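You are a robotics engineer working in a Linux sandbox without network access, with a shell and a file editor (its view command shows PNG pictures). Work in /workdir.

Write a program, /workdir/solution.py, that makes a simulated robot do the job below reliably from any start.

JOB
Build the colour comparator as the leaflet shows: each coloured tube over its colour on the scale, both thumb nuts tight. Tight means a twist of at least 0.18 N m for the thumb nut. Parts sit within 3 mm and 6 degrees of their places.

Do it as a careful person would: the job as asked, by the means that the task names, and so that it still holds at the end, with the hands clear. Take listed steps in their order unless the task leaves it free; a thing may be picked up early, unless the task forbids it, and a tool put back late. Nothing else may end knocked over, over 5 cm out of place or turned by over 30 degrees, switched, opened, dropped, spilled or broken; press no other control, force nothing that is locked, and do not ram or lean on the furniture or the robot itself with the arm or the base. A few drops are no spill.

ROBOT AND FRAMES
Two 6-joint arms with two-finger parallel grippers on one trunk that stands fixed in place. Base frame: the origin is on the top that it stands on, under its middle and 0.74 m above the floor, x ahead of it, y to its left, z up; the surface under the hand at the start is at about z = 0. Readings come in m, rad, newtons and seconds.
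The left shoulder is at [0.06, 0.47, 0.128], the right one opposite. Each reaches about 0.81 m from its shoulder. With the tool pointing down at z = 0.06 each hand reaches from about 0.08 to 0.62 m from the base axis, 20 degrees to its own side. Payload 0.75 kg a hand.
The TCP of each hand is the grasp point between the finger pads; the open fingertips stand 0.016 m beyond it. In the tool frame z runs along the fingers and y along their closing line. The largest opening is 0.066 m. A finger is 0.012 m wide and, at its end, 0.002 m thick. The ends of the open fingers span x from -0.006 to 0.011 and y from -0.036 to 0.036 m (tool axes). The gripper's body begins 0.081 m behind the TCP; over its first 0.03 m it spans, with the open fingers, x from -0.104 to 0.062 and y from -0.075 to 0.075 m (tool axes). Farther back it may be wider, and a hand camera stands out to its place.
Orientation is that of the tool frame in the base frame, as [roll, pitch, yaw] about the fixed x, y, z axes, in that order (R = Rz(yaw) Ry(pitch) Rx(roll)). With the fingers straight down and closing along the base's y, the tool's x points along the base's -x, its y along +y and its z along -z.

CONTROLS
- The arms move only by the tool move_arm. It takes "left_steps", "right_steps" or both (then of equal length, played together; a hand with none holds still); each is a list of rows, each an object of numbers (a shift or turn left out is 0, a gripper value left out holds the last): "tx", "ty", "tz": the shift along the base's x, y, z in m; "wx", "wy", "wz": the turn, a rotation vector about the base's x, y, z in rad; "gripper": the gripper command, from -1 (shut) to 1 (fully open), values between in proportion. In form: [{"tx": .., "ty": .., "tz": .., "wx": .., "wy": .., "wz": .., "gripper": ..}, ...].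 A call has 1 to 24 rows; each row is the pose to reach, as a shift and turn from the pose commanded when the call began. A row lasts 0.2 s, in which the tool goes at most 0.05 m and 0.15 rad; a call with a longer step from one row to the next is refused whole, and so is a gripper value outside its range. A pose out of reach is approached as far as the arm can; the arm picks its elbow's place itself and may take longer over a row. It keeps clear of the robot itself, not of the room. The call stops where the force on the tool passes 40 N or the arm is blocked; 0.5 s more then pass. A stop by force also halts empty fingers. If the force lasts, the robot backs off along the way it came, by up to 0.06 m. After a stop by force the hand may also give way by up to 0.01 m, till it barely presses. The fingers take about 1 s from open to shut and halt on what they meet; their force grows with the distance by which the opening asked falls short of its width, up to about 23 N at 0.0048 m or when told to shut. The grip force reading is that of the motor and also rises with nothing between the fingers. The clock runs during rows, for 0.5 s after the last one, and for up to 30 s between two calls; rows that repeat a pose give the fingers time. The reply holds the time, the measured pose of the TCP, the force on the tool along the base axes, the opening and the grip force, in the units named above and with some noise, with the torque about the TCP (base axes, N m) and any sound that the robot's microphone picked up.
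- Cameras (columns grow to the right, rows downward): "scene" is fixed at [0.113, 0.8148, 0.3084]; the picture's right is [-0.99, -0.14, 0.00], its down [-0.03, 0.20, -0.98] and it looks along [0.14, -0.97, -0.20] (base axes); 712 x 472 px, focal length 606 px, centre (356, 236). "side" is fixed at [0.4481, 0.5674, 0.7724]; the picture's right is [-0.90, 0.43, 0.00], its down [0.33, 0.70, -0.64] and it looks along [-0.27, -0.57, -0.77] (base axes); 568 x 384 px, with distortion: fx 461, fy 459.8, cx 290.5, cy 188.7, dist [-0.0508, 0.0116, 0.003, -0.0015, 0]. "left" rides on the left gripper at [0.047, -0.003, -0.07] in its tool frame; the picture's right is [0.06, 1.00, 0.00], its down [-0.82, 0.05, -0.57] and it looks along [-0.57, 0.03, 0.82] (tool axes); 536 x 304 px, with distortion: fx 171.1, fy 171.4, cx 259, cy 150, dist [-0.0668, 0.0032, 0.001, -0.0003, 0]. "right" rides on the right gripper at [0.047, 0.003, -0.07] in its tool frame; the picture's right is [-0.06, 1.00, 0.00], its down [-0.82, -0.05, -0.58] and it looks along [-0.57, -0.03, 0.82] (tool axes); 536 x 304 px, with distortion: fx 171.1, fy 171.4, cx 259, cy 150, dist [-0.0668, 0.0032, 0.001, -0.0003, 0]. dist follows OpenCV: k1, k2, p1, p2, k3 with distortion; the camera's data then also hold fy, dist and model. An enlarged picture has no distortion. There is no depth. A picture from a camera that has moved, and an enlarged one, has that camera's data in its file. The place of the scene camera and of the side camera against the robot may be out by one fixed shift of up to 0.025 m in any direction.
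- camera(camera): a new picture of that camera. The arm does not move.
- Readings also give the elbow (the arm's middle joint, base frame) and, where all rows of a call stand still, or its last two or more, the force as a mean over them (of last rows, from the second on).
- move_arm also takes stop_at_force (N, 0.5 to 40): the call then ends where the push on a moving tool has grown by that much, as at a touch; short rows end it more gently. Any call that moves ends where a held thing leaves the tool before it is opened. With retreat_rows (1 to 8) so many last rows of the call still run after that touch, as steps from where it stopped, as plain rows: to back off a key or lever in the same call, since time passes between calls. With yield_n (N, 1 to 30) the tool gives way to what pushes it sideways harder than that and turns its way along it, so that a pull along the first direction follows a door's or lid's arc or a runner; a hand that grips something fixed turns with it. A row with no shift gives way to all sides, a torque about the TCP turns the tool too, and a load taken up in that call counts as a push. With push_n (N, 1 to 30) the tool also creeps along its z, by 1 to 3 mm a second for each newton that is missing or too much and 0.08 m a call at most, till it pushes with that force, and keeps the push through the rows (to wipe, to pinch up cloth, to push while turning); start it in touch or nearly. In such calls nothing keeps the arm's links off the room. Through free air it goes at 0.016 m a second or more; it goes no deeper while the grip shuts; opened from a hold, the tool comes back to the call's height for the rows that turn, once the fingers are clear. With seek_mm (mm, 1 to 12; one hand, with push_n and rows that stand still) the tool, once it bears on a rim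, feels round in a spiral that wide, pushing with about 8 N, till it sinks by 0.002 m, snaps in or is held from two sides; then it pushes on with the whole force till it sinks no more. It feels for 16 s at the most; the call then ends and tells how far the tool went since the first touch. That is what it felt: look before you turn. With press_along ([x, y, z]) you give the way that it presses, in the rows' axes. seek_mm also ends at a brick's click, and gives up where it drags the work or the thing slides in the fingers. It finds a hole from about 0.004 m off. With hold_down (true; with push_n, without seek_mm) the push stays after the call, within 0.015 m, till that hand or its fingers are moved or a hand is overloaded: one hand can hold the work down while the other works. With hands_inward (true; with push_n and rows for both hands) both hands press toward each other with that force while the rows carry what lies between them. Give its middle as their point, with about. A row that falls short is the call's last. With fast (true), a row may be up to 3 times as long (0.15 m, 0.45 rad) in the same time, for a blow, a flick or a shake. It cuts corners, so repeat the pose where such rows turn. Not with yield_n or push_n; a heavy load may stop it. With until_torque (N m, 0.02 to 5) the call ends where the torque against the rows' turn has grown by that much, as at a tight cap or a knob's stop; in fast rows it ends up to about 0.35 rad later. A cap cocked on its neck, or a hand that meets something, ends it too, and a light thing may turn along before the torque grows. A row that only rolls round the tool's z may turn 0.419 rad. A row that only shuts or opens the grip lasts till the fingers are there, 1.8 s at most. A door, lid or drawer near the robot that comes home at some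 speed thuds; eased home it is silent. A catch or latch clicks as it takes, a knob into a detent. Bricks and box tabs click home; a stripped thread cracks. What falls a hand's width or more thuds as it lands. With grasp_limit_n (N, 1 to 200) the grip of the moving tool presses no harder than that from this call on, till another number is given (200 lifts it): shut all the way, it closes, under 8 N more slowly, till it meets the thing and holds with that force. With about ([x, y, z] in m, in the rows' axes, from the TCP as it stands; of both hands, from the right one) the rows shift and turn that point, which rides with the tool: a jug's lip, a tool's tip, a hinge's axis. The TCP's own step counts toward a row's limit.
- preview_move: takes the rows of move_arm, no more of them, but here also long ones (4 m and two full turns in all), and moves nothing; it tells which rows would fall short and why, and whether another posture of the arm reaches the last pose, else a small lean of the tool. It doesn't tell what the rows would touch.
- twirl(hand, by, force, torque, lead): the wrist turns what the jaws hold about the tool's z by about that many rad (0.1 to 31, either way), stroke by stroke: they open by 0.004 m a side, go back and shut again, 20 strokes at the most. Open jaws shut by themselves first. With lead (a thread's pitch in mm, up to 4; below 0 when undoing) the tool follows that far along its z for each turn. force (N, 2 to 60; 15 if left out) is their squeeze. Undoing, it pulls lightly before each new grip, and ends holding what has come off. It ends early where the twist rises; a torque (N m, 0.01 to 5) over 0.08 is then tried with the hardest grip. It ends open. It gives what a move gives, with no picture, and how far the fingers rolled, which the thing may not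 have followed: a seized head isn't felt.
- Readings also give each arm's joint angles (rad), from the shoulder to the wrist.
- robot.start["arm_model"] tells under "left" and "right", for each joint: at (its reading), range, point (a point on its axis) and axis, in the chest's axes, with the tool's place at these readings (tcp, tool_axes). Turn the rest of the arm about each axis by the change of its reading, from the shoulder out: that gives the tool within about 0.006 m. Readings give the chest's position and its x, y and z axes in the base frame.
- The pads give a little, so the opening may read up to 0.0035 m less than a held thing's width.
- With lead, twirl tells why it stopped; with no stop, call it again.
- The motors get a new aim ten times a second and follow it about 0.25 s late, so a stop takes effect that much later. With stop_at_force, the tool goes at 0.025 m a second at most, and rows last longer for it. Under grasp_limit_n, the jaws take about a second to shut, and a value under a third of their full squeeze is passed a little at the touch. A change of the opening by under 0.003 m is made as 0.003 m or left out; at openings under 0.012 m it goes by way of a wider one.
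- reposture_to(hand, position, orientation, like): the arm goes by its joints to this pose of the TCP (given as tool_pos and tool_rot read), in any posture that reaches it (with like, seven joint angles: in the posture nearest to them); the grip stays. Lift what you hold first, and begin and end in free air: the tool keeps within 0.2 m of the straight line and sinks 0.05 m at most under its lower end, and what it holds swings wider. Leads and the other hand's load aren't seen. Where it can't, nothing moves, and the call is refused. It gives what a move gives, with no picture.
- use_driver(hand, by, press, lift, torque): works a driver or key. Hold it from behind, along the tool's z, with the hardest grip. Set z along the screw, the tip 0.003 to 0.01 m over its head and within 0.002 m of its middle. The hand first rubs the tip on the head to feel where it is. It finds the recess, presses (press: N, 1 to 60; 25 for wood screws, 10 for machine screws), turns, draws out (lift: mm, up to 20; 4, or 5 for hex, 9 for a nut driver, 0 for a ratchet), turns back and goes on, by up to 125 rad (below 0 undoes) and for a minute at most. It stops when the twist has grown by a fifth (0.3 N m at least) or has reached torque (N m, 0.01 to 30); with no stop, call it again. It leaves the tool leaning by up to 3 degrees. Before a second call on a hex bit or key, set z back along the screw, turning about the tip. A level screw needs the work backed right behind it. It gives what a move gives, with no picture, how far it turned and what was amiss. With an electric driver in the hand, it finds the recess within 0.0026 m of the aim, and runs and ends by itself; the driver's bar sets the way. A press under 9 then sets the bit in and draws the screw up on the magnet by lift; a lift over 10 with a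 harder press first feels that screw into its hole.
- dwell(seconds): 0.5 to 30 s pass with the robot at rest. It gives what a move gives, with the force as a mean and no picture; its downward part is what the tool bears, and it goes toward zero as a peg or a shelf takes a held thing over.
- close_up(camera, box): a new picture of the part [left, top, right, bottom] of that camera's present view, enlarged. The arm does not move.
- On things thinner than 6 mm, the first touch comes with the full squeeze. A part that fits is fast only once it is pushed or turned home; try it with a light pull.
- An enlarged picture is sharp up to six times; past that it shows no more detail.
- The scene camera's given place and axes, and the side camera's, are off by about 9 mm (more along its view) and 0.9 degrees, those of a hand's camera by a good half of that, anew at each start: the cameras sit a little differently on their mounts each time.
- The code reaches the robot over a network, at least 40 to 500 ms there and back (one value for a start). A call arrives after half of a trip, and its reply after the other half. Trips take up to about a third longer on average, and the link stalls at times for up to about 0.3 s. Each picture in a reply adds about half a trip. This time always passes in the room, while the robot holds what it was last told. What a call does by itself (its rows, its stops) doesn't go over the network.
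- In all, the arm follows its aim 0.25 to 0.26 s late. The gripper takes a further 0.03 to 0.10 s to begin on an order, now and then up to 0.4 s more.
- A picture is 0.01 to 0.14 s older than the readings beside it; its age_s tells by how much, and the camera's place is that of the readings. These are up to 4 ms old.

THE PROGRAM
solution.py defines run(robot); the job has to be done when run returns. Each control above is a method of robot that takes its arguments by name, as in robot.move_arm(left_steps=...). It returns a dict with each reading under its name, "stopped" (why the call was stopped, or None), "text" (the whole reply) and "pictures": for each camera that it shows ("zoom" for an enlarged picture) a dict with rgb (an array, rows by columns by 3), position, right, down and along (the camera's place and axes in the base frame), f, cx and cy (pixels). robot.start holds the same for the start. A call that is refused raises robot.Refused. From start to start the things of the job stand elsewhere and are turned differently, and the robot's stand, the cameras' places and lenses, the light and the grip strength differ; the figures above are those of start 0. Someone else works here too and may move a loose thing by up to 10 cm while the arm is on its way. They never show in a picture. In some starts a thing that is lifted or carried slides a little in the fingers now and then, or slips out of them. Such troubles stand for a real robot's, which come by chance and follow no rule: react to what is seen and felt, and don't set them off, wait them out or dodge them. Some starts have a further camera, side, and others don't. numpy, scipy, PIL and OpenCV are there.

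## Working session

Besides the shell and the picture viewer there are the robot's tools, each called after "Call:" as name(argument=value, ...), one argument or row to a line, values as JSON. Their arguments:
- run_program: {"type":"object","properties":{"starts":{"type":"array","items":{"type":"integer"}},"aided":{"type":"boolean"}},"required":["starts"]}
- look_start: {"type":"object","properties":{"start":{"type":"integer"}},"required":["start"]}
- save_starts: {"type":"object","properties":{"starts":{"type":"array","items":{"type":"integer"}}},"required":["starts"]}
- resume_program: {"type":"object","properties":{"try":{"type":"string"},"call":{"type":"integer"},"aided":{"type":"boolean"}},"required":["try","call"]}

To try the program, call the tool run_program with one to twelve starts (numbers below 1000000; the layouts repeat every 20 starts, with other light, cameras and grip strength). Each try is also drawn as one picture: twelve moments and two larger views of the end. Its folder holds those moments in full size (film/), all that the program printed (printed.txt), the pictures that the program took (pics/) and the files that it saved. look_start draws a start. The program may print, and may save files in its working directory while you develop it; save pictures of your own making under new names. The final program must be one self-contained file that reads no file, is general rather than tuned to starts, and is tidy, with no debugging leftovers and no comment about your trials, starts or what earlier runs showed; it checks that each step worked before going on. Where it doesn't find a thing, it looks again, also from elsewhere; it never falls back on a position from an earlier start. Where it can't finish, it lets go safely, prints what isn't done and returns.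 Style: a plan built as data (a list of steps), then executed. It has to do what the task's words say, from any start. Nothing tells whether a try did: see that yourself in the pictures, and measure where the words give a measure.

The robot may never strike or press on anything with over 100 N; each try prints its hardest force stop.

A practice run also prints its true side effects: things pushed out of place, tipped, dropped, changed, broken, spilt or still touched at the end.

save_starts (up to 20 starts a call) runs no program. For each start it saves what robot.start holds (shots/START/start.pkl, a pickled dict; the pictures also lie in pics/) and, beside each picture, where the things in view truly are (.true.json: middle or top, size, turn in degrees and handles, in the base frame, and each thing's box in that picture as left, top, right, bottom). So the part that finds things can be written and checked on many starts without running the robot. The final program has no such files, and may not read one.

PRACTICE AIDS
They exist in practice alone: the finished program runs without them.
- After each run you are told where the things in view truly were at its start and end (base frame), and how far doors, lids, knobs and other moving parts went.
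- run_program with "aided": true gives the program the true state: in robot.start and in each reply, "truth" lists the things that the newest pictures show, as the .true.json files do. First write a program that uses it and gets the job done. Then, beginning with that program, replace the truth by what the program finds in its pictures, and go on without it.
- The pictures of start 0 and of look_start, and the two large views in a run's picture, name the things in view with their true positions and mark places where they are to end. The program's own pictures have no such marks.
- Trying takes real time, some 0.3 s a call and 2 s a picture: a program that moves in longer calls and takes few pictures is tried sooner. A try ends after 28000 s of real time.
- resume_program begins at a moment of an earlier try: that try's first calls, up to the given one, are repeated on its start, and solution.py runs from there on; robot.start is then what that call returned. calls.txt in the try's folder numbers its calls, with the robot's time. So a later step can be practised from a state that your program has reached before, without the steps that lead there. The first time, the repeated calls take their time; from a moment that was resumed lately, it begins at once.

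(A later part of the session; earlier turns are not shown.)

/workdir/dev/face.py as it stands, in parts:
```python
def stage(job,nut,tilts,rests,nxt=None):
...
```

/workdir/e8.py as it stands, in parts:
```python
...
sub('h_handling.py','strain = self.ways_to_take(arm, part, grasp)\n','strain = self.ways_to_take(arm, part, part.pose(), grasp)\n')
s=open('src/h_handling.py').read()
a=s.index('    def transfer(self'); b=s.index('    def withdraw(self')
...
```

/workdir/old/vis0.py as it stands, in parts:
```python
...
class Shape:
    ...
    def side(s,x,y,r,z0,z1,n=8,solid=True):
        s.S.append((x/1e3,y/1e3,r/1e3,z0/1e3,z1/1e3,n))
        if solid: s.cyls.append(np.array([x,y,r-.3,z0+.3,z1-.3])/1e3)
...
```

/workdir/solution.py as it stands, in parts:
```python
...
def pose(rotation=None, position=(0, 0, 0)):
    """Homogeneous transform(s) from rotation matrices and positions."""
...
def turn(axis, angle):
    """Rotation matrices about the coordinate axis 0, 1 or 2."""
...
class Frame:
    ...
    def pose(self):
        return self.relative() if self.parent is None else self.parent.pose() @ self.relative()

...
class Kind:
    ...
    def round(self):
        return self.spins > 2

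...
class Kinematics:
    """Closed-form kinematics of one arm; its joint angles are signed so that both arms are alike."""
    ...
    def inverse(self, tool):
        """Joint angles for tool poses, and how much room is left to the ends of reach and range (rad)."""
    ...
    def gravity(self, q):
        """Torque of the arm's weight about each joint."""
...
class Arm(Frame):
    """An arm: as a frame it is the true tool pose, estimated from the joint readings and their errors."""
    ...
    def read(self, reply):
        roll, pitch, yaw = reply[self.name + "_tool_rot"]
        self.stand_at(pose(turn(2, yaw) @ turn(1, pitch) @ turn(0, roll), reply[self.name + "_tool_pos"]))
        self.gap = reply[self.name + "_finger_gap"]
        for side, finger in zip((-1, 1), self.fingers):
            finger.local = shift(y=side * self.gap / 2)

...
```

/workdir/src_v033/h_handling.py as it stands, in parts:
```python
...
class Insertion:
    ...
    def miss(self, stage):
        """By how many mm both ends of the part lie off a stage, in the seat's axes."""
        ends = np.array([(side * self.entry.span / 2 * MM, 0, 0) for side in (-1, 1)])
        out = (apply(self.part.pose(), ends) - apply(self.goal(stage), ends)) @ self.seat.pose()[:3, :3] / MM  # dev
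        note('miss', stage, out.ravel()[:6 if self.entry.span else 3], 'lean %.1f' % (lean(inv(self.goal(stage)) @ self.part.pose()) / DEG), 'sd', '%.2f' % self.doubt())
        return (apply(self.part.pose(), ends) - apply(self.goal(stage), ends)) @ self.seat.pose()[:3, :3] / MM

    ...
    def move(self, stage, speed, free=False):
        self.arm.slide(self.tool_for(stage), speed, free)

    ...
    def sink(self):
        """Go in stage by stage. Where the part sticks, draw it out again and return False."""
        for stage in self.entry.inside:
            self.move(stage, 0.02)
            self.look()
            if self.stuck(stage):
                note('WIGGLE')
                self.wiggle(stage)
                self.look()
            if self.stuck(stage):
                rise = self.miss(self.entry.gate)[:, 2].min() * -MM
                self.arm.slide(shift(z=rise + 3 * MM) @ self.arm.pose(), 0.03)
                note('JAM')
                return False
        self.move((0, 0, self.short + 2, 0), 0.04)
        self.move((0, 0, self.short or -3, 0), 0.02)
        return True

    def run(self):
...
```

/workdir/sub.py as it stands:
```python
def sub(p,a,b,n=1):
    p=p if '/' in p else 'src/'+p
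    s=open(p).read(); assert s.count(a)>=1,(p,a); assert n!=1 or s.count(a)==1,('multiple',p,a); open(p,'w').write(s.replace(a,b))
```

```bash
cd /workdir && cat > t25.py <<'E'
import pickle,sys,numpy as np,importlib.util,cv2
spec=importlib.util.spec_from_file_location('S','solution.py'); S=importlib.util.module_from_spec(spec); sys.modules['S']=S; spec.loader.exec_module(S)
np.set_printoptions(precision=1,suppress=True,linewidth=200)
def seq(run,side):
    L=pickle.load(open('runs/'+run+'/log.pkl','rb')); st=L[0][2]
    kin=S.Kinematics(st['arm_model'][side],np.round(st['chest position'],3))
    def Q(r):
        a,b,c=r[side+'_tool_rot']; return kin.inverse(S.pose(S.turn(2,c)@S.turn(1,b)@S.turn(0,a),r[side+'_tool_pos']))[0]
    cmd=None; out=[]; q=Q(st)
    for i,(n,k,r) in enumerate(L):
        if n=='reposture_to' and k['hand']==side:
            a,b,c=k['orientation']; cmd=S.pose(S.turn(2,c)@S.turn(1,b)@S.turn(0,a),k['position']); q=Q(r); out.append((i,'repo',0,None,kin.inverse(cmd)[0],q,kin.gravity(q),r,k))
        elif n=='move_arm' and k.get(side+'_steps') and cmd is not None:
            w=k[side+'_steps'][-1]; old=kin.inverse(cmd)[0]
            cmd=S.pose(cv2.Rodrigues(np.array([w['wx'],w['wy'],w['wz']]))[0]@cmd[:3,:3],cmd[:3,3]+[w['tx'],w['ty'],w['tz']])
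            q=Q(r); out.append((i,'move',len(k[side+'_steps']),old,kin.inverse(cmd)[0],q,kin.gravity(q),r,k))
            if r['stopped']: cmd=None
    return out
if __name__=='__main__':
    o=seq(sys.argv[1],sys.argv[2]); prev=None
    for i,n,rows,old,aim,q,load,r,k in o:
        if int(sys.argv[3])<=i<int(sys.argv[4]) and old is not None:
            print(i,rows,'dcmd',(aim-old)[:5]*1e3,'dq',(q-prev)[:5]*1e3,'trail',(q-aim-S.Arm.SAG*load)[:5]*1e3,'t',r['t'])
        prev=q
E
python3 t25.py 033_start122 left 958 999
```

```text
958 2 dcmd [0. 0. 0. 0. 0.] dq [-1.5  1.3 -6.2  0.4  5.9] trail [ -1.3   0.2 -13.8   2.3   5.3] t 1193.0
959 19 dcmd [-0. -0.  0.  0. -0.] dq [  3.3   8.3 -10.9   1.   -3.1] trail [  2.    8.4 -24.7   3.3   2.2] t 1200.0
960 2 dcmd [0. 0. 0. 0. 0.] dq [-3.7  2.1  4.7 -0.3  1.5] trail [ -1.7  10.5 -20.    3.    3.7] t 1201.5
961 14 dcmd [ 0.  0. -0. -0.  0.] dq [-0.1 -1.6  7.6 -2.7  0.5] trail [ -1.8   9.  -12.4   0.4   4.3] t 1205.0
964 2 dcmd [  7.6 -12.6   5.   -4.6  -8.3] dq [ 3.2 -1.5  1.5 -0.3 -9.5] trail [ -6.2  20.1 -15.9   4.6   3.1] t 1207.2
965 2 dcmd [ -6.2  20.1 -15.9   4.6   3.1] dq [ 0.6 -0.4 -7.4 -0.3  1.5] trail [ 0.6 -0.4 -7.4 -0.3  1.5] t 1208.5
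968 2 dcmd [  6.  -19.7  15.4  -4.6  -3.3] dq [ 0.1  1.7 -4.1 -1.2  4.9] trail [ -5.3  21.  -26.9   3.1   9.7] t 1210.7
969 2 dcmd [ -5.3  21.  -26.9   3.1   9.7] dq [ -0.1  -0.3 -12.3   0.1   4. ] trail [ -0.1  -0.3 -12.3   0.1   4. ] t 1211.8
972 3 dcmd [ -0.  -21.2  26.7  -0.   -9.5] dq [ -0.4   0.4  23.    0.7 -13. ] trail [ -0.5  21.3 -16.    0.8   0.6] t 1214.3
973 2 dcmd [ -0.5  21.3 -16.    0.8   0.6] dq [-0.6 -1.8  2.6  2.7 -5.8] trail [-0.6 -1.8  2.6  2.7 -5.8] t 1215.5
976 3 dcmd [  5.8 -21.9  16.9  -3.9   6.8] dq [-0.2  0.6 -1.8  0.7  3. ] trail [ -6.6  20.7 -16.    7.3  -9.6] t 1217.9
977 2 dcmd [ -6.6  20.7 -16.    7.3  -9.6] dq [ 1.  -0.9 -7.5 -2.1 -0.4] trail [ 1.  -0.9 -7.5 -2.1 -0.4] t 1219.0
978 2 dcmd [0. 0. 0. 0. 0.] dq [-3.8  4.5 -7.5  0.1  3. ] trail [ -2.8   3.5 -15.   -2.    2.6] t 1221.3
979 19 dcmd [ 0. -0.  0. -0. -0.] dq [  7.6   5.7 -10.6   6.8  -3.4] trail [  4.8   9.2 -25.5   4.7  -0.8] t 1229.9
980 2 dcmd [0. 0. 0. 0. 0.] dq [-5.6 -2.   6.3 -0.9  8.1] trail [ -0.8   7.2 -19.2   3.8   7.3] t 1231.2
981 14 dcmd [-0.  0. -0.  0.  0.] dq [-1.5  1.5  0.  -5.9 -1.8] trail [ -2.2   8.7 -19.1  -2.    5.5] t 1234.8
984 3 dcmd [ 12.1  29.1 -54.3  -8.2  27.4] dq [  8.1  14.4 -38.9  -0.6  14.9] trail [-6.3 -6.2 -3.8  5.6 -7. ] t 1237.8
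985 2 dcmd [-6.3 -6.2 -3.8  5.6 -7. ] dq [  0.7   7.8 -29.   -1.   13. ] trail [  0.7   7.7 -29.   -1.   13. ] t 1239.0
988 3 dcmd [  6.2 -12.8  23.2  -4.9  -1. ] dq [  0.5   0.8  27.1  -5.  -10.1] trail [ -5.1  21.4 -25.1  -1.1   3.9] t 1241.4
989 2 dcmd [ -5.1  21.4 -25.1  -1.1   3.9] dq [ -0.8  -1.5 -14.9   1.5   3.1] trail [ -0.8  -1.5 -14.9   1.5   3. ] t 1242.6
992 3 dcmd [  5.3 -22.1  26.2   5.   -4. ] dq [1.7 2.  8.7 0.3 1.9] trail [ -4.4  22.6 -32.3  -3.1   9. ] t 1245.1
993 2 dcmd [ -4.4  22.6 -32.3  -3.1   9. ] dq [ -3.3   1.1 -16.7   2.5   2. ] trail [ -3.3   1.1 -16.7   2.5   1.9] t 1246.3
996 3 dcmd [  3.8 -21.4  30.1  -0.   -7.8] dq [-0.1 -1.2 24.8  0.2 -8.8] trail [ -7.2  21.3 -22.    2.7   1. ] t 1248.7
997 2 dcmd [ -7.2  21.3 -22.    2.7   1. ] dq [ 0.4  0.7 -8.4 -0.2  1.3] trail [ 0.4  0.7 -8.4 -0.2  1.3] t 1249.9
998 2 dcmd [0. 0. 0. 0. 0.] dq [ -0.3   4.8 -13.8   0.    9. ] trail [  0.    5.4 -22.2  -0.2  10.3] t 1251.9
```

```bash
cd /workdir && nproc && free -g | head -2 && cat dev/main.py | head -40; cat build.py; ls t2[0-4].py | xargs grep -l Replay; sed -n 1,30p t24.py
```

```text
2
               total        used        free      shared  buff/cache   available
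Mem:               3           0           2           0           0           3
def guarded(body):
    def run(robot):
        R=Recorder(robot)
        try: body(R)
        except Exception: print(traceback.format_exc()[-900:])
        R.save(); print('calls',DEV['calls'],'cpu %.0f'%time.process_time())
    return run
run=guarded(run)
"""build.py [dev files...]: concatenates src/*.py (and dev files) into solution.py and sol.py; with no argument the clean program"""
import sys,glob,re
parts=sorted(glob.glob('src/*.py'))
base=''.join(open(p).read() for p in parts)
open('sol.py','w').write(base+'\n\n'+open('dev/hooks.py').read())
if sys.argv[1:]:
    text=base+''.join('\n\n'+open('dev/%s.py'%n).read() for n in ['hooks']+sys.argv[1:])
else:
    text=''.join(l for l in base.splitlines(True) if not re.match(r'\s*note\(',l) and not l.rstrip().endswith('# dev'))
compile(text,'solution.py','exec')
open('solution.py','w').write(text)
t21.py
t24.py
import solution as M
from solution import *
DEV['dir']='v'; DEV['draw']=False
_m=TopView.matches; K=[]
def m(self,frames,sought):
    if frames[0].name=='leaflet':
        o=_m(self,frames,replace(sought,least=0.1)); K.append(np.uint8(255*self.cues['pale'][::-1,::-1]))
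    return _m(self,frames,sought)
TopView.matches=m
_c=Handler.choose_grasp
def c(self,part,place,seat):
    o=_c(self,part,place,seat)
    if self.robot.i>=305 and np.isinf(o[0]):
        print('nut',apply(place,NUT.shape.centre)/MM,place[:3,2],'doubted',self.doubted,self.lost)
        for arm in self.arms:
            for g in NUT.grasps()[0]:
                T=place@NUT.symmetries()@g; ok=(np.pi-lean(T)<self.MOST_LEAN)&(arm.solve(T)[1]>0.03)
                if ok.any():
                    cl=self.clearance(arm,T[ok],0.046,carrying=[],ignore=[part]+arm.partner.body()); tip=min(apply(T[ok][cl.argmax()],f.shape.skin+(0,s*.023,0))[:,2].min() for s,f in zip((-1,1),arm.fingers))
                    print(arm.name[0],'%.0f:%.1f/%.1f'%(180-lean(g)/DEG,cl.max()/MM,tip/MM),end=' ')
        raise SystemExit
    return o
Handler.choose_grasp=c
open('v/notes.txt','w')
body(Replay('runs/031_start95'))
```

```bash
cd /workdir && cat > t26.py <<'E'
from t25 import *
import glob,os
rows=[]
for run in sorted(glob.glob('runs/033_*')):
    run=os.path.basename(run)
    for side in('left','right'):
        o=seq(run,side); prev=None; T=np.array([S.Arm.FRICTION,-S.Arm.FRICTION]); mine=[]; allb=[]
        for i,n,cnt,old,aim,q,load,r,k in o:
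            tr=q-aim-S.Arm.SAG*load
            if old is not None and prev is not None and not r['stopped']:
                dq=q-prev
                relax=cnt==2 and np.abs(aim-(prev-S.Arm.SAG*pl)).max()<1.5e-3 and np.abs(aim-old).max()>2e-3
                if relax: mine.append(np.r_[dq,T.mean(0),(T[0]-T[1])/2,r[side+'_finger_gap']])
                elif cnt>=4 and r[side+'_tool_pos'][2]>0.0 and np.abs(aim-old)[:5].max()>0.02:
                    for j in range(6):
                        if abs(dq[j])>0.01: f=int(dq[j]>0); T[f,j]+=0.35*np.clip(tr[j]-T[f,j],-.01,.01)
                    allb.append(T.mean(0))
            prev,pl=q,load
        m=np.array(mine)*1e3
        print(run[-3:],side[0],len(m),'dq',m[:,:5].mean(0),'rms',np.sqrt((m[:,:5]**2).mean(0)),'bias',m[:,6:11].mean(0),'fric',m[:,12:17].mean(0))
        rows.append(m)
m=np.vstack(rows)
for j in range(5): print(j,'corr %.2f'%np.corrcoef(m[:,j],m[:,6+j])[0,1],'slope %.2f'%np.polyfit(m[:,6+j],m[:,j],1)[0],'rms %.1f'%np.sqrt((m[:,j]**2).mean()),'sd bias %.1f'%m[:,6+j].std())
E
OMP_NUM_THREADS=1 python3 t26.py
```

```text
115 l 16 dq [ 0.  -0.3  0.3  0.1  0.1] rms [0.3 0.6 1.2 0.8 1.4] bias [ 0.3  0.8 -1.9 -0.6  1.5] fric [ 2.3 12.2  5.8  1.4  2. ]
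115 r 9 dq [ 0.1  0.3 -0.2 -0.2  0.3] rms [0.4 0.8 1.5 0.7 1.6] bias [-0.1 -1.2  0.4  0.5 -1.2] fric [1.6 9.2 6.6 1.1 2.7]
120 l 16 dq [-0.1 -0.   0.   0.3  0.6] rms [0.4 0.7 1.  1.3 1.6] bias [-0.5 -0.2 -1.6 -0.9  1.5] fric [2.  8.8 5.9 3.5 1.8]
120 r 11 dq [ 0.   0.2 -0.2  0.2 -0.1] rms [0.4 0.6 1.1 1.4 1.7] bias [ 1.9  1.6  0.8 -0.4 -0.5] fric [2.  9.1 7.2 3.4 4.1]
121 l 14 dq [ 0.1 -0.3  0.3 -0.2  0.6] rms [0.2 0.8 1.1 0.8 2. ] bias [-0.6 -0.5 -2.1 -0.1  1.9] fric [ 2.  10.3  6.1  2.6  3.1]
121 r 9 dq [ 0.1 -0.1  0.1 -0.3 -0.1] rms [0.4 0.6 1.2 0.8 2. ] bias [ 1.4  1.6 -0.9  0.1 -0.7] fric [2.5 9.3 5.6 2.2 2.2]
122 l 36 dq [-0.2 -0.4 -3.   0.3 -0.6] rms [1.  1.9 7.8 1.3 3.9] bias [-1.1  1.3 -3.3  1.1 -0.9] fric [2.6 8.3 7.  1.2 3. ]
122 r 10 dq [-0.1 -0.1  0.2 -0.1 -0.5] rms [0.6 0.6 0.7 0.4 1.4] bias [ 2.   1.3 -0.  -0.8  0.2] fric [ 1.9 10.8  8.5  1.7  5.2]
123 l 16 dq [ 0.1 -0.2 -0.3 -0.3  1.3] rms [0.4 1.1 2.2 1.3 4.3] bias [ 0.3 -1.3  2.2  0.5  0.3] fric [3.5 9.  7.3 1.7 3.4]
123 r 13 dq [-0.2 -0.4  0.4 -0.2 -0.2] rms [0.7 0.8 1.2 1.3 1.6] bias [ 0.7  1.2  0.1 -0.4  0.6] fric [ 2.2 10.9  4.2  0.9  2.6]
124 l 17 dq [ 0.  -0.4  0.1 -0.2 -0.3] rms [0.4 0.9 2.2 1.4 3.2] bias [ 1.8 -0.2  1.7  1.4 -0.6] fric [ 1.6 12.3  8.9  2.5  1.1]
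124 r 16 dq [-0.2 -0.1  0.3 -0.2 -0.9] rms [0.9 0.6 1.  1.1 1.5] bias [ 2.4  1.  -1.1 -1.4 -0.1] fric [0.5 7.8 6.6 3.  4.2]
125 l 22 dq [ 0.  -0.3  0.3 -0.1 -0.5] rms [0.4 0.6 1.1 1.  1.8] bias [ 0.6 -0.  -2.2 -0.2  1.6] fric [ 2.1 10.5  4.2  2.8  1.6]
125 r 3 dq [-0.1 -1.1  1.5  0.2 -0.5] rms [0.6 1.3 2.  1.6 2.6] bias [ 0.8  2.1 -0.1  1.4  0.6] fric [ 3.3 12.8  6.9  2.2  3.1]
126 l 40 dq [ 0.  -0.4  0.7  0.  -0.5] rms [0.4 1.2 4.5 1.  4. ] bias [-0.9 -2.2  0.9  0.4 -1. ] fric [ 2.4 11.4  6.4  0.8  2.5]
126 r 3 dq [ 0.2  0.   0.4 -0.6  1.8] rms [0.2 0.7 1.2 0.7 3.2] bias [ 0.2 -2.3 -0.5  0.7  1.4] fric [ 2.2 10.9  5.7  3.2  2.6]
127 l 14 dq [-0.1 -0.1  0.2  0.1 -0.1] rms [0.4 0.4 0.8 0.8 1.1] bias [ 0.9 -1.2  0.6  0.2  0.6] fric [2.9 8.9 6.1 2.  2.1]
127 r 15 dq [-0.2 -0.5  0.6 -0.1 -0.3] rms [0.3 1.9 2.2 0.7 2.3] bias [ 1.2  1.5  1.5 -0.8 -0.5] fric [ 1.8 12.2  5.7 -0.1  3. ]
128 l 13 dq [-0.1 -0.3  0.9  0.2 -0.4] rms [0.6 0.7 1.4 1.  1.2] bias [ 0.1  0.4 -0.7  0.5  0.9] fric [0.9 7.8 4.3 2.2 2.5]
128 r 11 dq [-0.3  0.2  0.2  1.  -0.8] rms [0.6 0.9 2.  1.9 2.4] bias [ 0.2  0.7  2.2 -0.1 -2.3] fric [ 3.1 12.6  7.4  1.6  1.6]
0 corr 0.00 slope 0.00 rms 0.6 sd bias 1.4
1 corr 0.03 slope 0.02 rms 1.1 sd bias 2.0
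2 corr 0.29 slope 0.40 rms 3.4 sd bias 2.5
3 corr -0.10 slope -0.10 rms 1.1 sd bias 1.2
4 corr 0.07 slope 0.10 rms 2.7 sd bias 2.0
```

```bash
cd /workdir && python3 t25.py 033_start122 left 890 958 | cut -c1-150 | awk '{print}' | sed 's/  */ /g'; grep -n "tighten\|STEP screw" runs/033_start122/notes.txt
```

```text
890 23 dcmd [ 368. 793.9 -1015. -589.9 650.7] dq [ 364.4 781.9 -1003.1 -583.7 651.5] trail [ -5. -10.5 2.1 4. 0.2] t 1104.4
891 1 dcmd [0. 0. 0. 0. 0.] dq [-0.1 -0.6 1.3 0.6 -6.8] trail [ -5.1 -11.2 3.4 4.5 -6.6] t 1105.4
894 7 dcmd [ 0.2 2.5 73.5 -0.1 -53.1] dq [ 3. 9.2 53.5 -2.4 -48.1] trail [ -2.4 -4.6 -16.6 2.3 -1.6] t 1108.7
895 2 dcmd [ -2.4 -4.6 -16.6 2.3 -1.6] dq [-0.6 2.3 -2.9 3.5 1.5] trail [-0.6 2.3 -2.9 3.5 1.5] t 1109.8
898 2 dcmd [ -3.7 -15.3 17.8 -2.1 8.2] dq [-1.5 -1.4 3.5 -4.2 6.9] trail [ 1.6 16.2 -17.2 1.3 0.2] t 1112.1
899 2 dcmd [ 1.6 16.2 -17.2 1.3 0.2] dq [ -0.9 0. -10.9 -0.4 3.6] trail [ -0.9 0. -10.9 -0.4 3.6] t 1113.3
902 2 dcmd [ 0. -16.1 16.4 2.1 -7.7] dq [ -0.5 0.8 9.4 3.3 -10.2] trail [ -1.4 16.8 -17.9 0.7 1.1] t 1115.6
903 2 dcmd [ -1.4 16.8 -17.9 0.7 1.1] dq [ 0.3 -0.6 -5.1 -0.5 -1.6] trail [ 0.3 -0.6 -5.2 -0.5 -1.6] t 1116.8
906 2 dcmd [ 5.8 -17.6 19.4 -0. 5.7] dq [ 0.4 -1.1 12.9 -0.1 -0.1] trail [ -5.1 15.9 -11.7 -0.6 -7.3] t 1119.1
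907 2 dcmd [ -5.1 15.9 -11.7 -0.6 -7.3] dq [-0.7 0.1 -0.1 0. 0.1] trail [-0.7 0.1 -0.1 0. 0.1] t 1120.3
908 2 dcmd [0. 0. 0. 0. 0.] dq [-0.6 0.8 -4.6 0.6 -0.6] trail [-1.3 0.9 -4.8 0.6 -0.6] t 1122.5
909 19 dcmd [-0. -0. 0. 0. -0.] dq [ 1.3 8.9 -13.6 4.1 9.9] trail [ -0.1 9.6 -18.4 4.6 9.3] t 1127.1
910 2 dcmd [0. 0. 0. 0. 0.] dq [-0.4 1.1 -2.3 0.4 2.4] trail [ -0.5 10.8 -20.7 5. 11.7] t 1128.5
911 14 dcmd [ 0. 0. -0. -0. 0.] dq [ -2.1 -2.6 6. -2.8 -10.4] trail [ -2.5 8.2 -14.7 2.4 1.3] t 1132.1
914 2 dcmd [ 5.4 -13. 8.9 -3.5 0.1] dq [ 0.8 -0.8 1.6 -1.3 1.7] trail [ -7.1 20.4 -22. 4.6 2.9] t 1134.4
915 2 dcmd [ -7.1 20.4 -22. 4.6 2.9] dq [-0.1 -1. -1.8 0.5 -1.6] trail [-0.1 -1. -1.8 0.5 -1.6] t 1135.6
918 2 dcmd [ 7.2 -20.8 23.7 -4.4 0.1] dq [-0.5 1.8 6.6 -0. 3.3] trail [ -7.8 21.6 -18.9 5. 1.6] t 1137.9
919 2 dcmd [ -7.8 21.6 -18.9 5. 1.6] dq [-3.2 -0.3 -5.3 2.2 -0.4] trail [-3.2 -0.3 -5.3 2.2 -0.4] t 1139.1
922 2 dcmd [ 7.7 -20.8 16.8 -4.8 -6.2] dq [ 5.3 -2.1 7.3 -3.6 -8.4] trail [ -5.6 18.4 -14.8 3.4 -2.6] t 1141.3
923 2 dcmd [ -5.6 18.4 -14.8 3.4 -2.6] dq [ 0.5 0.6 -1.6 0.2 -4.4] trail [ 0.5 0.6 -1.6 0.2 -4.4] t 1142.6
926 2 dcmd [ 0. -18.7 14.6 -0. 10.9] dq [ 0.4 1. -2.5 -1.9 13.8] trail [ 0.9 20.3 -18.7 -1.7 -1.5] t 1144.9
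927 2 dcmd [ 0.9 20.3 -18.7 -1.7 -1.5] dq [-2. -2.4 -3.4 1.1 -3.1] trail [-2. -2.4 -3.4 1.1 -3.1] t 1146.1
928 2 dcmd [0. 0. 0. 0. 0.] dq [ -0.3 5. -10.3 0. 5.3] trail [ -2.3 2.6 -13.7 1.1 2.2] t 1148.1
929 19 dcmd [-0. -0. 0. 0. -0.] dq [ 4.4 6.7 -9.4 6.7 -2.5] trail [ 2.1 9.3 -23.1 7.7 -0.4] t 1153.6
930 2 dcmd [0. 0. 0. 0. 0.] dq [-1.5 -1.8 7. -6.4 -4.4] trail [ 0.6 7.5 -16.1 1.3 -4.7] t 1155.0
931 14 dcmd [ 0. 0. -0. -0. 0.] dq [-2.9 1.2 2.4 -0.6 5.2] trail [ -2.3 8.7 -13.7 0.8 0.5] t 1158.6
934 2 dcmd [ 6.9 -8.3 0. 2.5 7.6] dq [ 4.2 -3.2 6.6 1.4 3.5] trail [-5. 13.9 -7.1 -0.4 -3.6] t 1160.9
935 2 dcmd [-5. 13.9 -7.1 -0.4 -3.6] dq [ 0. 1.8 -3.7 -0.4 -2.2] trail [ 0. 1.8 -3.7 -0.4 -2.2] t 1162.1
938 2 dcmd [0. 0. 0. 0. 0.] dq [ 0.1 1.7 -4.6 0.4 7.1] trail [ 0.1 3.5 -8.4 -0. 4.9] t 1165.5
939 19 dcmd [-0. -0. 0. 0. -0.] dq [ -0.8 10.3 -15.8 2.8 10.4] trail [ -0.7 13.6 -24.2 2.7 15.3] t 1171.7
940 2 dcmd [0. 0. 0. 0. 0.] dq [-3.8 0.3 0. 2.4 -4.8] trail [ -4.5 13.9 -24.2 5.1 10.5] t 1173.0
941 14 dcmd [ 0. 0. -0. -0. 0.] dq [ 0.5 -1.3 4.5 -6.2 -3.2] trail [ -4. 12.6 -19.7 -1. 7.2] t 1176.6
944 2 dcmd [ 5.6 -10. 4.2 -0. -4.4] dq [ 3.5 -0. 4.1 1.1 -6.7] trail [ -6. 22.6 -19.7 0.1 4.9] t 1178.9
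945 2 dcmd [ -6. 22.6 -19.7 0.1 4.9] dq [ 0.6 -2.8 4. -0.5 -8.5] trail [ 0.6 -2.8 4. -0.5 -8.5] t 1180.1
948 3 dcmd [ 6.2 -24.3 22.6 -0. 1.1] dq [-0.8 2.1 -5.2 1. 14.5] trail [ -6.4 23.5 -23.8 0.5 4.9] t 1182.6
949 2 dcmd [ -6.4 23.5 -23.8 0.5 4.9] dq [-1.2 -1.3 -0.7 -1.4 -1.8] trail [-1.2 -1.3 -0.7 -1.4 -1.8] t 1183.8
952 2 dcmd [ 6.2 -23.4 23.7 -0. -13.1] dq [ 0.6 0.3 9.1 0.9 -9.8] trail [ -6.8 22.4 -15.2 -0.5 1.5] t 1186.0
953 2 dcmd [ -6.8 22.4 -15.2 -0.5 1.5] dq [-0.3 -0.7 -0.4 0.8 -2.4] trail [-0.3 -0.7 -0.4 0.8 -2.4] t 1187.2
956 3 dcmd [ 7.3 -22. 14.7 -3.4 6.5] dq [ 1.4 1. -3.3 0.5 12.7] trail [ -6.2 22.4 -18.4 4.8 3.8] t 1189.8
957 2 dcmd [ -6.2 22.4 -18.4 4.8 3.8] dq [ 0.1 -1.1 -7.6 2. -0.6] trail [ 0.1 -1.1 -7.6 2. -0.6] t 1191.0
530:[749] STEP screw the left thumb nut tight
531:[749] tighten right roll -2.8 2.8 lean 0
600:[885] STEP screw the right thumb nut tight
601:[885] tighten left roll -2.8 2.8 lean 0
654:[1003] tighten left roll -2.8 2.8 lean 0
667:[1026] tighten left roll -2.8 2.8 lean 0
```

```bash
cd /workdir && cat runs/02[0-9]_*/notes.txt runs/03*/notes.txt 2>/dev/null | grep TROUBLE | sed 's/^\[[0-9]*\] //; s/\(red\|orange\|yellow\|green\|teal\|blue\|purple\) tube/X tube/' | cut -c1-80 | sort | uniq -c | sort -rn | head -20; python3 - <<'E'
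import re,glob,numpy as np
for f in sorted(glob.glob('runs/033*/notes.txt')):
    v=[];step=''
    for l in open(f):
        if 'STEP' in l: step=l
        m=re.search(r'long cell (\d\.\d\d)/(\d\.\d\d)/(\d+) d\[(.*?)\]',l)
        if m and int(m[3])>20 and np.abs(np.array(m[4].split(),float)[:3]).max()<2.5: v.append((float(m[1]),float(m[2])))
    v=np.array(v); print(f[14:17],len(v),np.percentile(v[:,0],[0,10,25,50,90]).round(2),np.percentile(v[:,1],[0,10,25,50]).round(2))
E
```

```text
     22 TROUBLE no arm can bring the thumb nut to its place
     14 TROUBLE the thumb nut is not seen where it should be
      8 TROUBLE the thumb nut is not seen in the fingers
      8 TROUBLE the right arm did not get through: out of reach
      6 TROUBLE the fingers missed the thumb nut
      6 TROUBLE the comparator block is not where it was
      6 TROUBLE staging no arm can bring the thumb nut to its place
      5 TROUBLE the long cell is not seen where it should be
      3 TROUBLE the leaflet was not found
      3 TROUBLE the comparator block was not found
      3 TROUBLE the X tube did not go in
      3 TROUBLE the X tube cannot be seated from this grasp
      2 TROUBLE the right arm did not get through: stopped in row 7 (right hand): the he
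      2 TROUBLE the left arm did not get through: stopped in row 7 (left hand): the held
      2 TROUBLE staging there is no free spot for the thumb nut
      2 TROUBLE staging the thumb nut is not seen where it should be
      1 TROUBLE the thumb nut is not between the fingers
      1 TROUBLE the screen is not seen where it should be
      1 TROUBLE the screen is not seen in the fingers
      1 TROUBLE the screen is not between the fingers
115 26 [0.34 0.62 0.67 0.72 0.82] [0.23 0.3  0.45 0.58]
120 41 [0.3  0.39 0.52 0.66 0.74] [0.16 0.26 0.35 0.49]
121 29 [0.56 0.61 0.66 0.73 0.78] [0.3  0.49 0.53 0.6 ]
122 30 [0.25 0.61 0.68 0.75 0.78] [0.16 0.37 0.52 0.65]
123 32 [0.29 0.52 0.59 0.66 0.75] [0.11 0.36 0.46 0.5 ]
124 39 [0.49 0.59 0.61 0.66 0.75] [0.27 0.34 0.42 0.48]
125 25 [0.58 0.67 0.71 0.74 0.82] [0.44 0.47 0.5  0.61]
126 24 [0.63 0.7  0.74 0.8  0.85] [0.42 0.54 0.56 0.64]
127 27 [0.57 0.61 0.66 0.72 0.74] [0.36 0.38 0.54 0.58]
128 29 [0.54 0.55 0.56 0.61 0.7 ] [0.42 0.49 0.52 0.55]
```

```bash
cd /workdir && grep -n "self.short + 2" -B2 -A3 src/h_handling.py && PYTHONPATH=. python3 - <<'E'
from sub import sub
s=open('src/h_handling.py').read()
old='''        self.move((0, 0, self.short + 2, 0), 0.04)
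        self.move((0, 0, self.short or -3, 0), 0.02)
        return True
'''
if old in s:
    sub('src/h_handling.py',old,'''        for height, speed in ((self.short + 2, 0.04), (self.short or -3, 0.02)):
            if self.miss((0, 0, height, 0))[:, 2].max() > 0.5:
                self.move((0, 0, height, 0), speed)
        return True
''')
    sub('src/h_handling.py','''"""Go in stage by stage. Where the part sticks, draw it out again and return False."""''','''"""Go in stage by stage, and then only downward. Where the part sticks, draw it out again and return False."""''')
E
grep -n "def sink" -A20 src/h_handling.py; python3 build.py && python3 unused.py; grep -n "note(\|# dev\|DEV" solution.py | head
```

```text
126-                note('JAM')
127-                return False
128:        self.move((0, 0, self.short + 2, 0), 0.04)
129-        self.move((0, 0, self.short or -3, 0), 0.02)
130-        return True
131-
114:    def sink(self):
115-        """Go in stage by stage, and then only downward. Where the part sticks, draw it out again and return False."""
116-        for stage in self.entry.inside:
117-            self.move(stage, 0.02)
118-            self.look()
119-            if self.stuck(stage):
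120-                note('WIGGLE')
121-                self.wiggle(stage)
122-                self.look()
123-            if self.stuck(stage):
124-                rise = self.miss(self.entry.gate)[:, 2].min() * -MM
125-                self.arm.slide(shift(z=rise + 3 * MM) @ self.arm.pose(), 0.03)
126-                note('JAM')
127-                return False
128-        for height, speed in ((self.short + 2, 0.04), (self.short or -3, 0.02)):
129-            if self.miss((0, 0, height, 0))[:, 2].max() > 0.5:
130-                self.move((0, 0, height, 0), speed)
131-        return True
132-
133-    def run(self):
134-        scene, arm, holder = self.scene, self.arm, self.seat.holder
lines 2243 longest 122 over 125: 0
['dev']
```

```bash
cd /workdir && cp -r src src_v034 && ls runs/030_start110 runs/030_start110/film; ls runs/030_start110/pics | tail -5
```

```text
runs/030_start110:
calls.txt
film
film.png
pics
printed.txt
solution.py

runs/030_start110/film:
00_0s.png
01_40s.png
02_80s.png
03_139s.png
04_204s.png
05_289s.png
06_402s.png
07_555s.png
08_725s.png
09_901s.png
10_1059s.png
11_1235s.png
974_zoom.png
996_left.json
996_left.png
997_zoom.json
997_zoom.png
```

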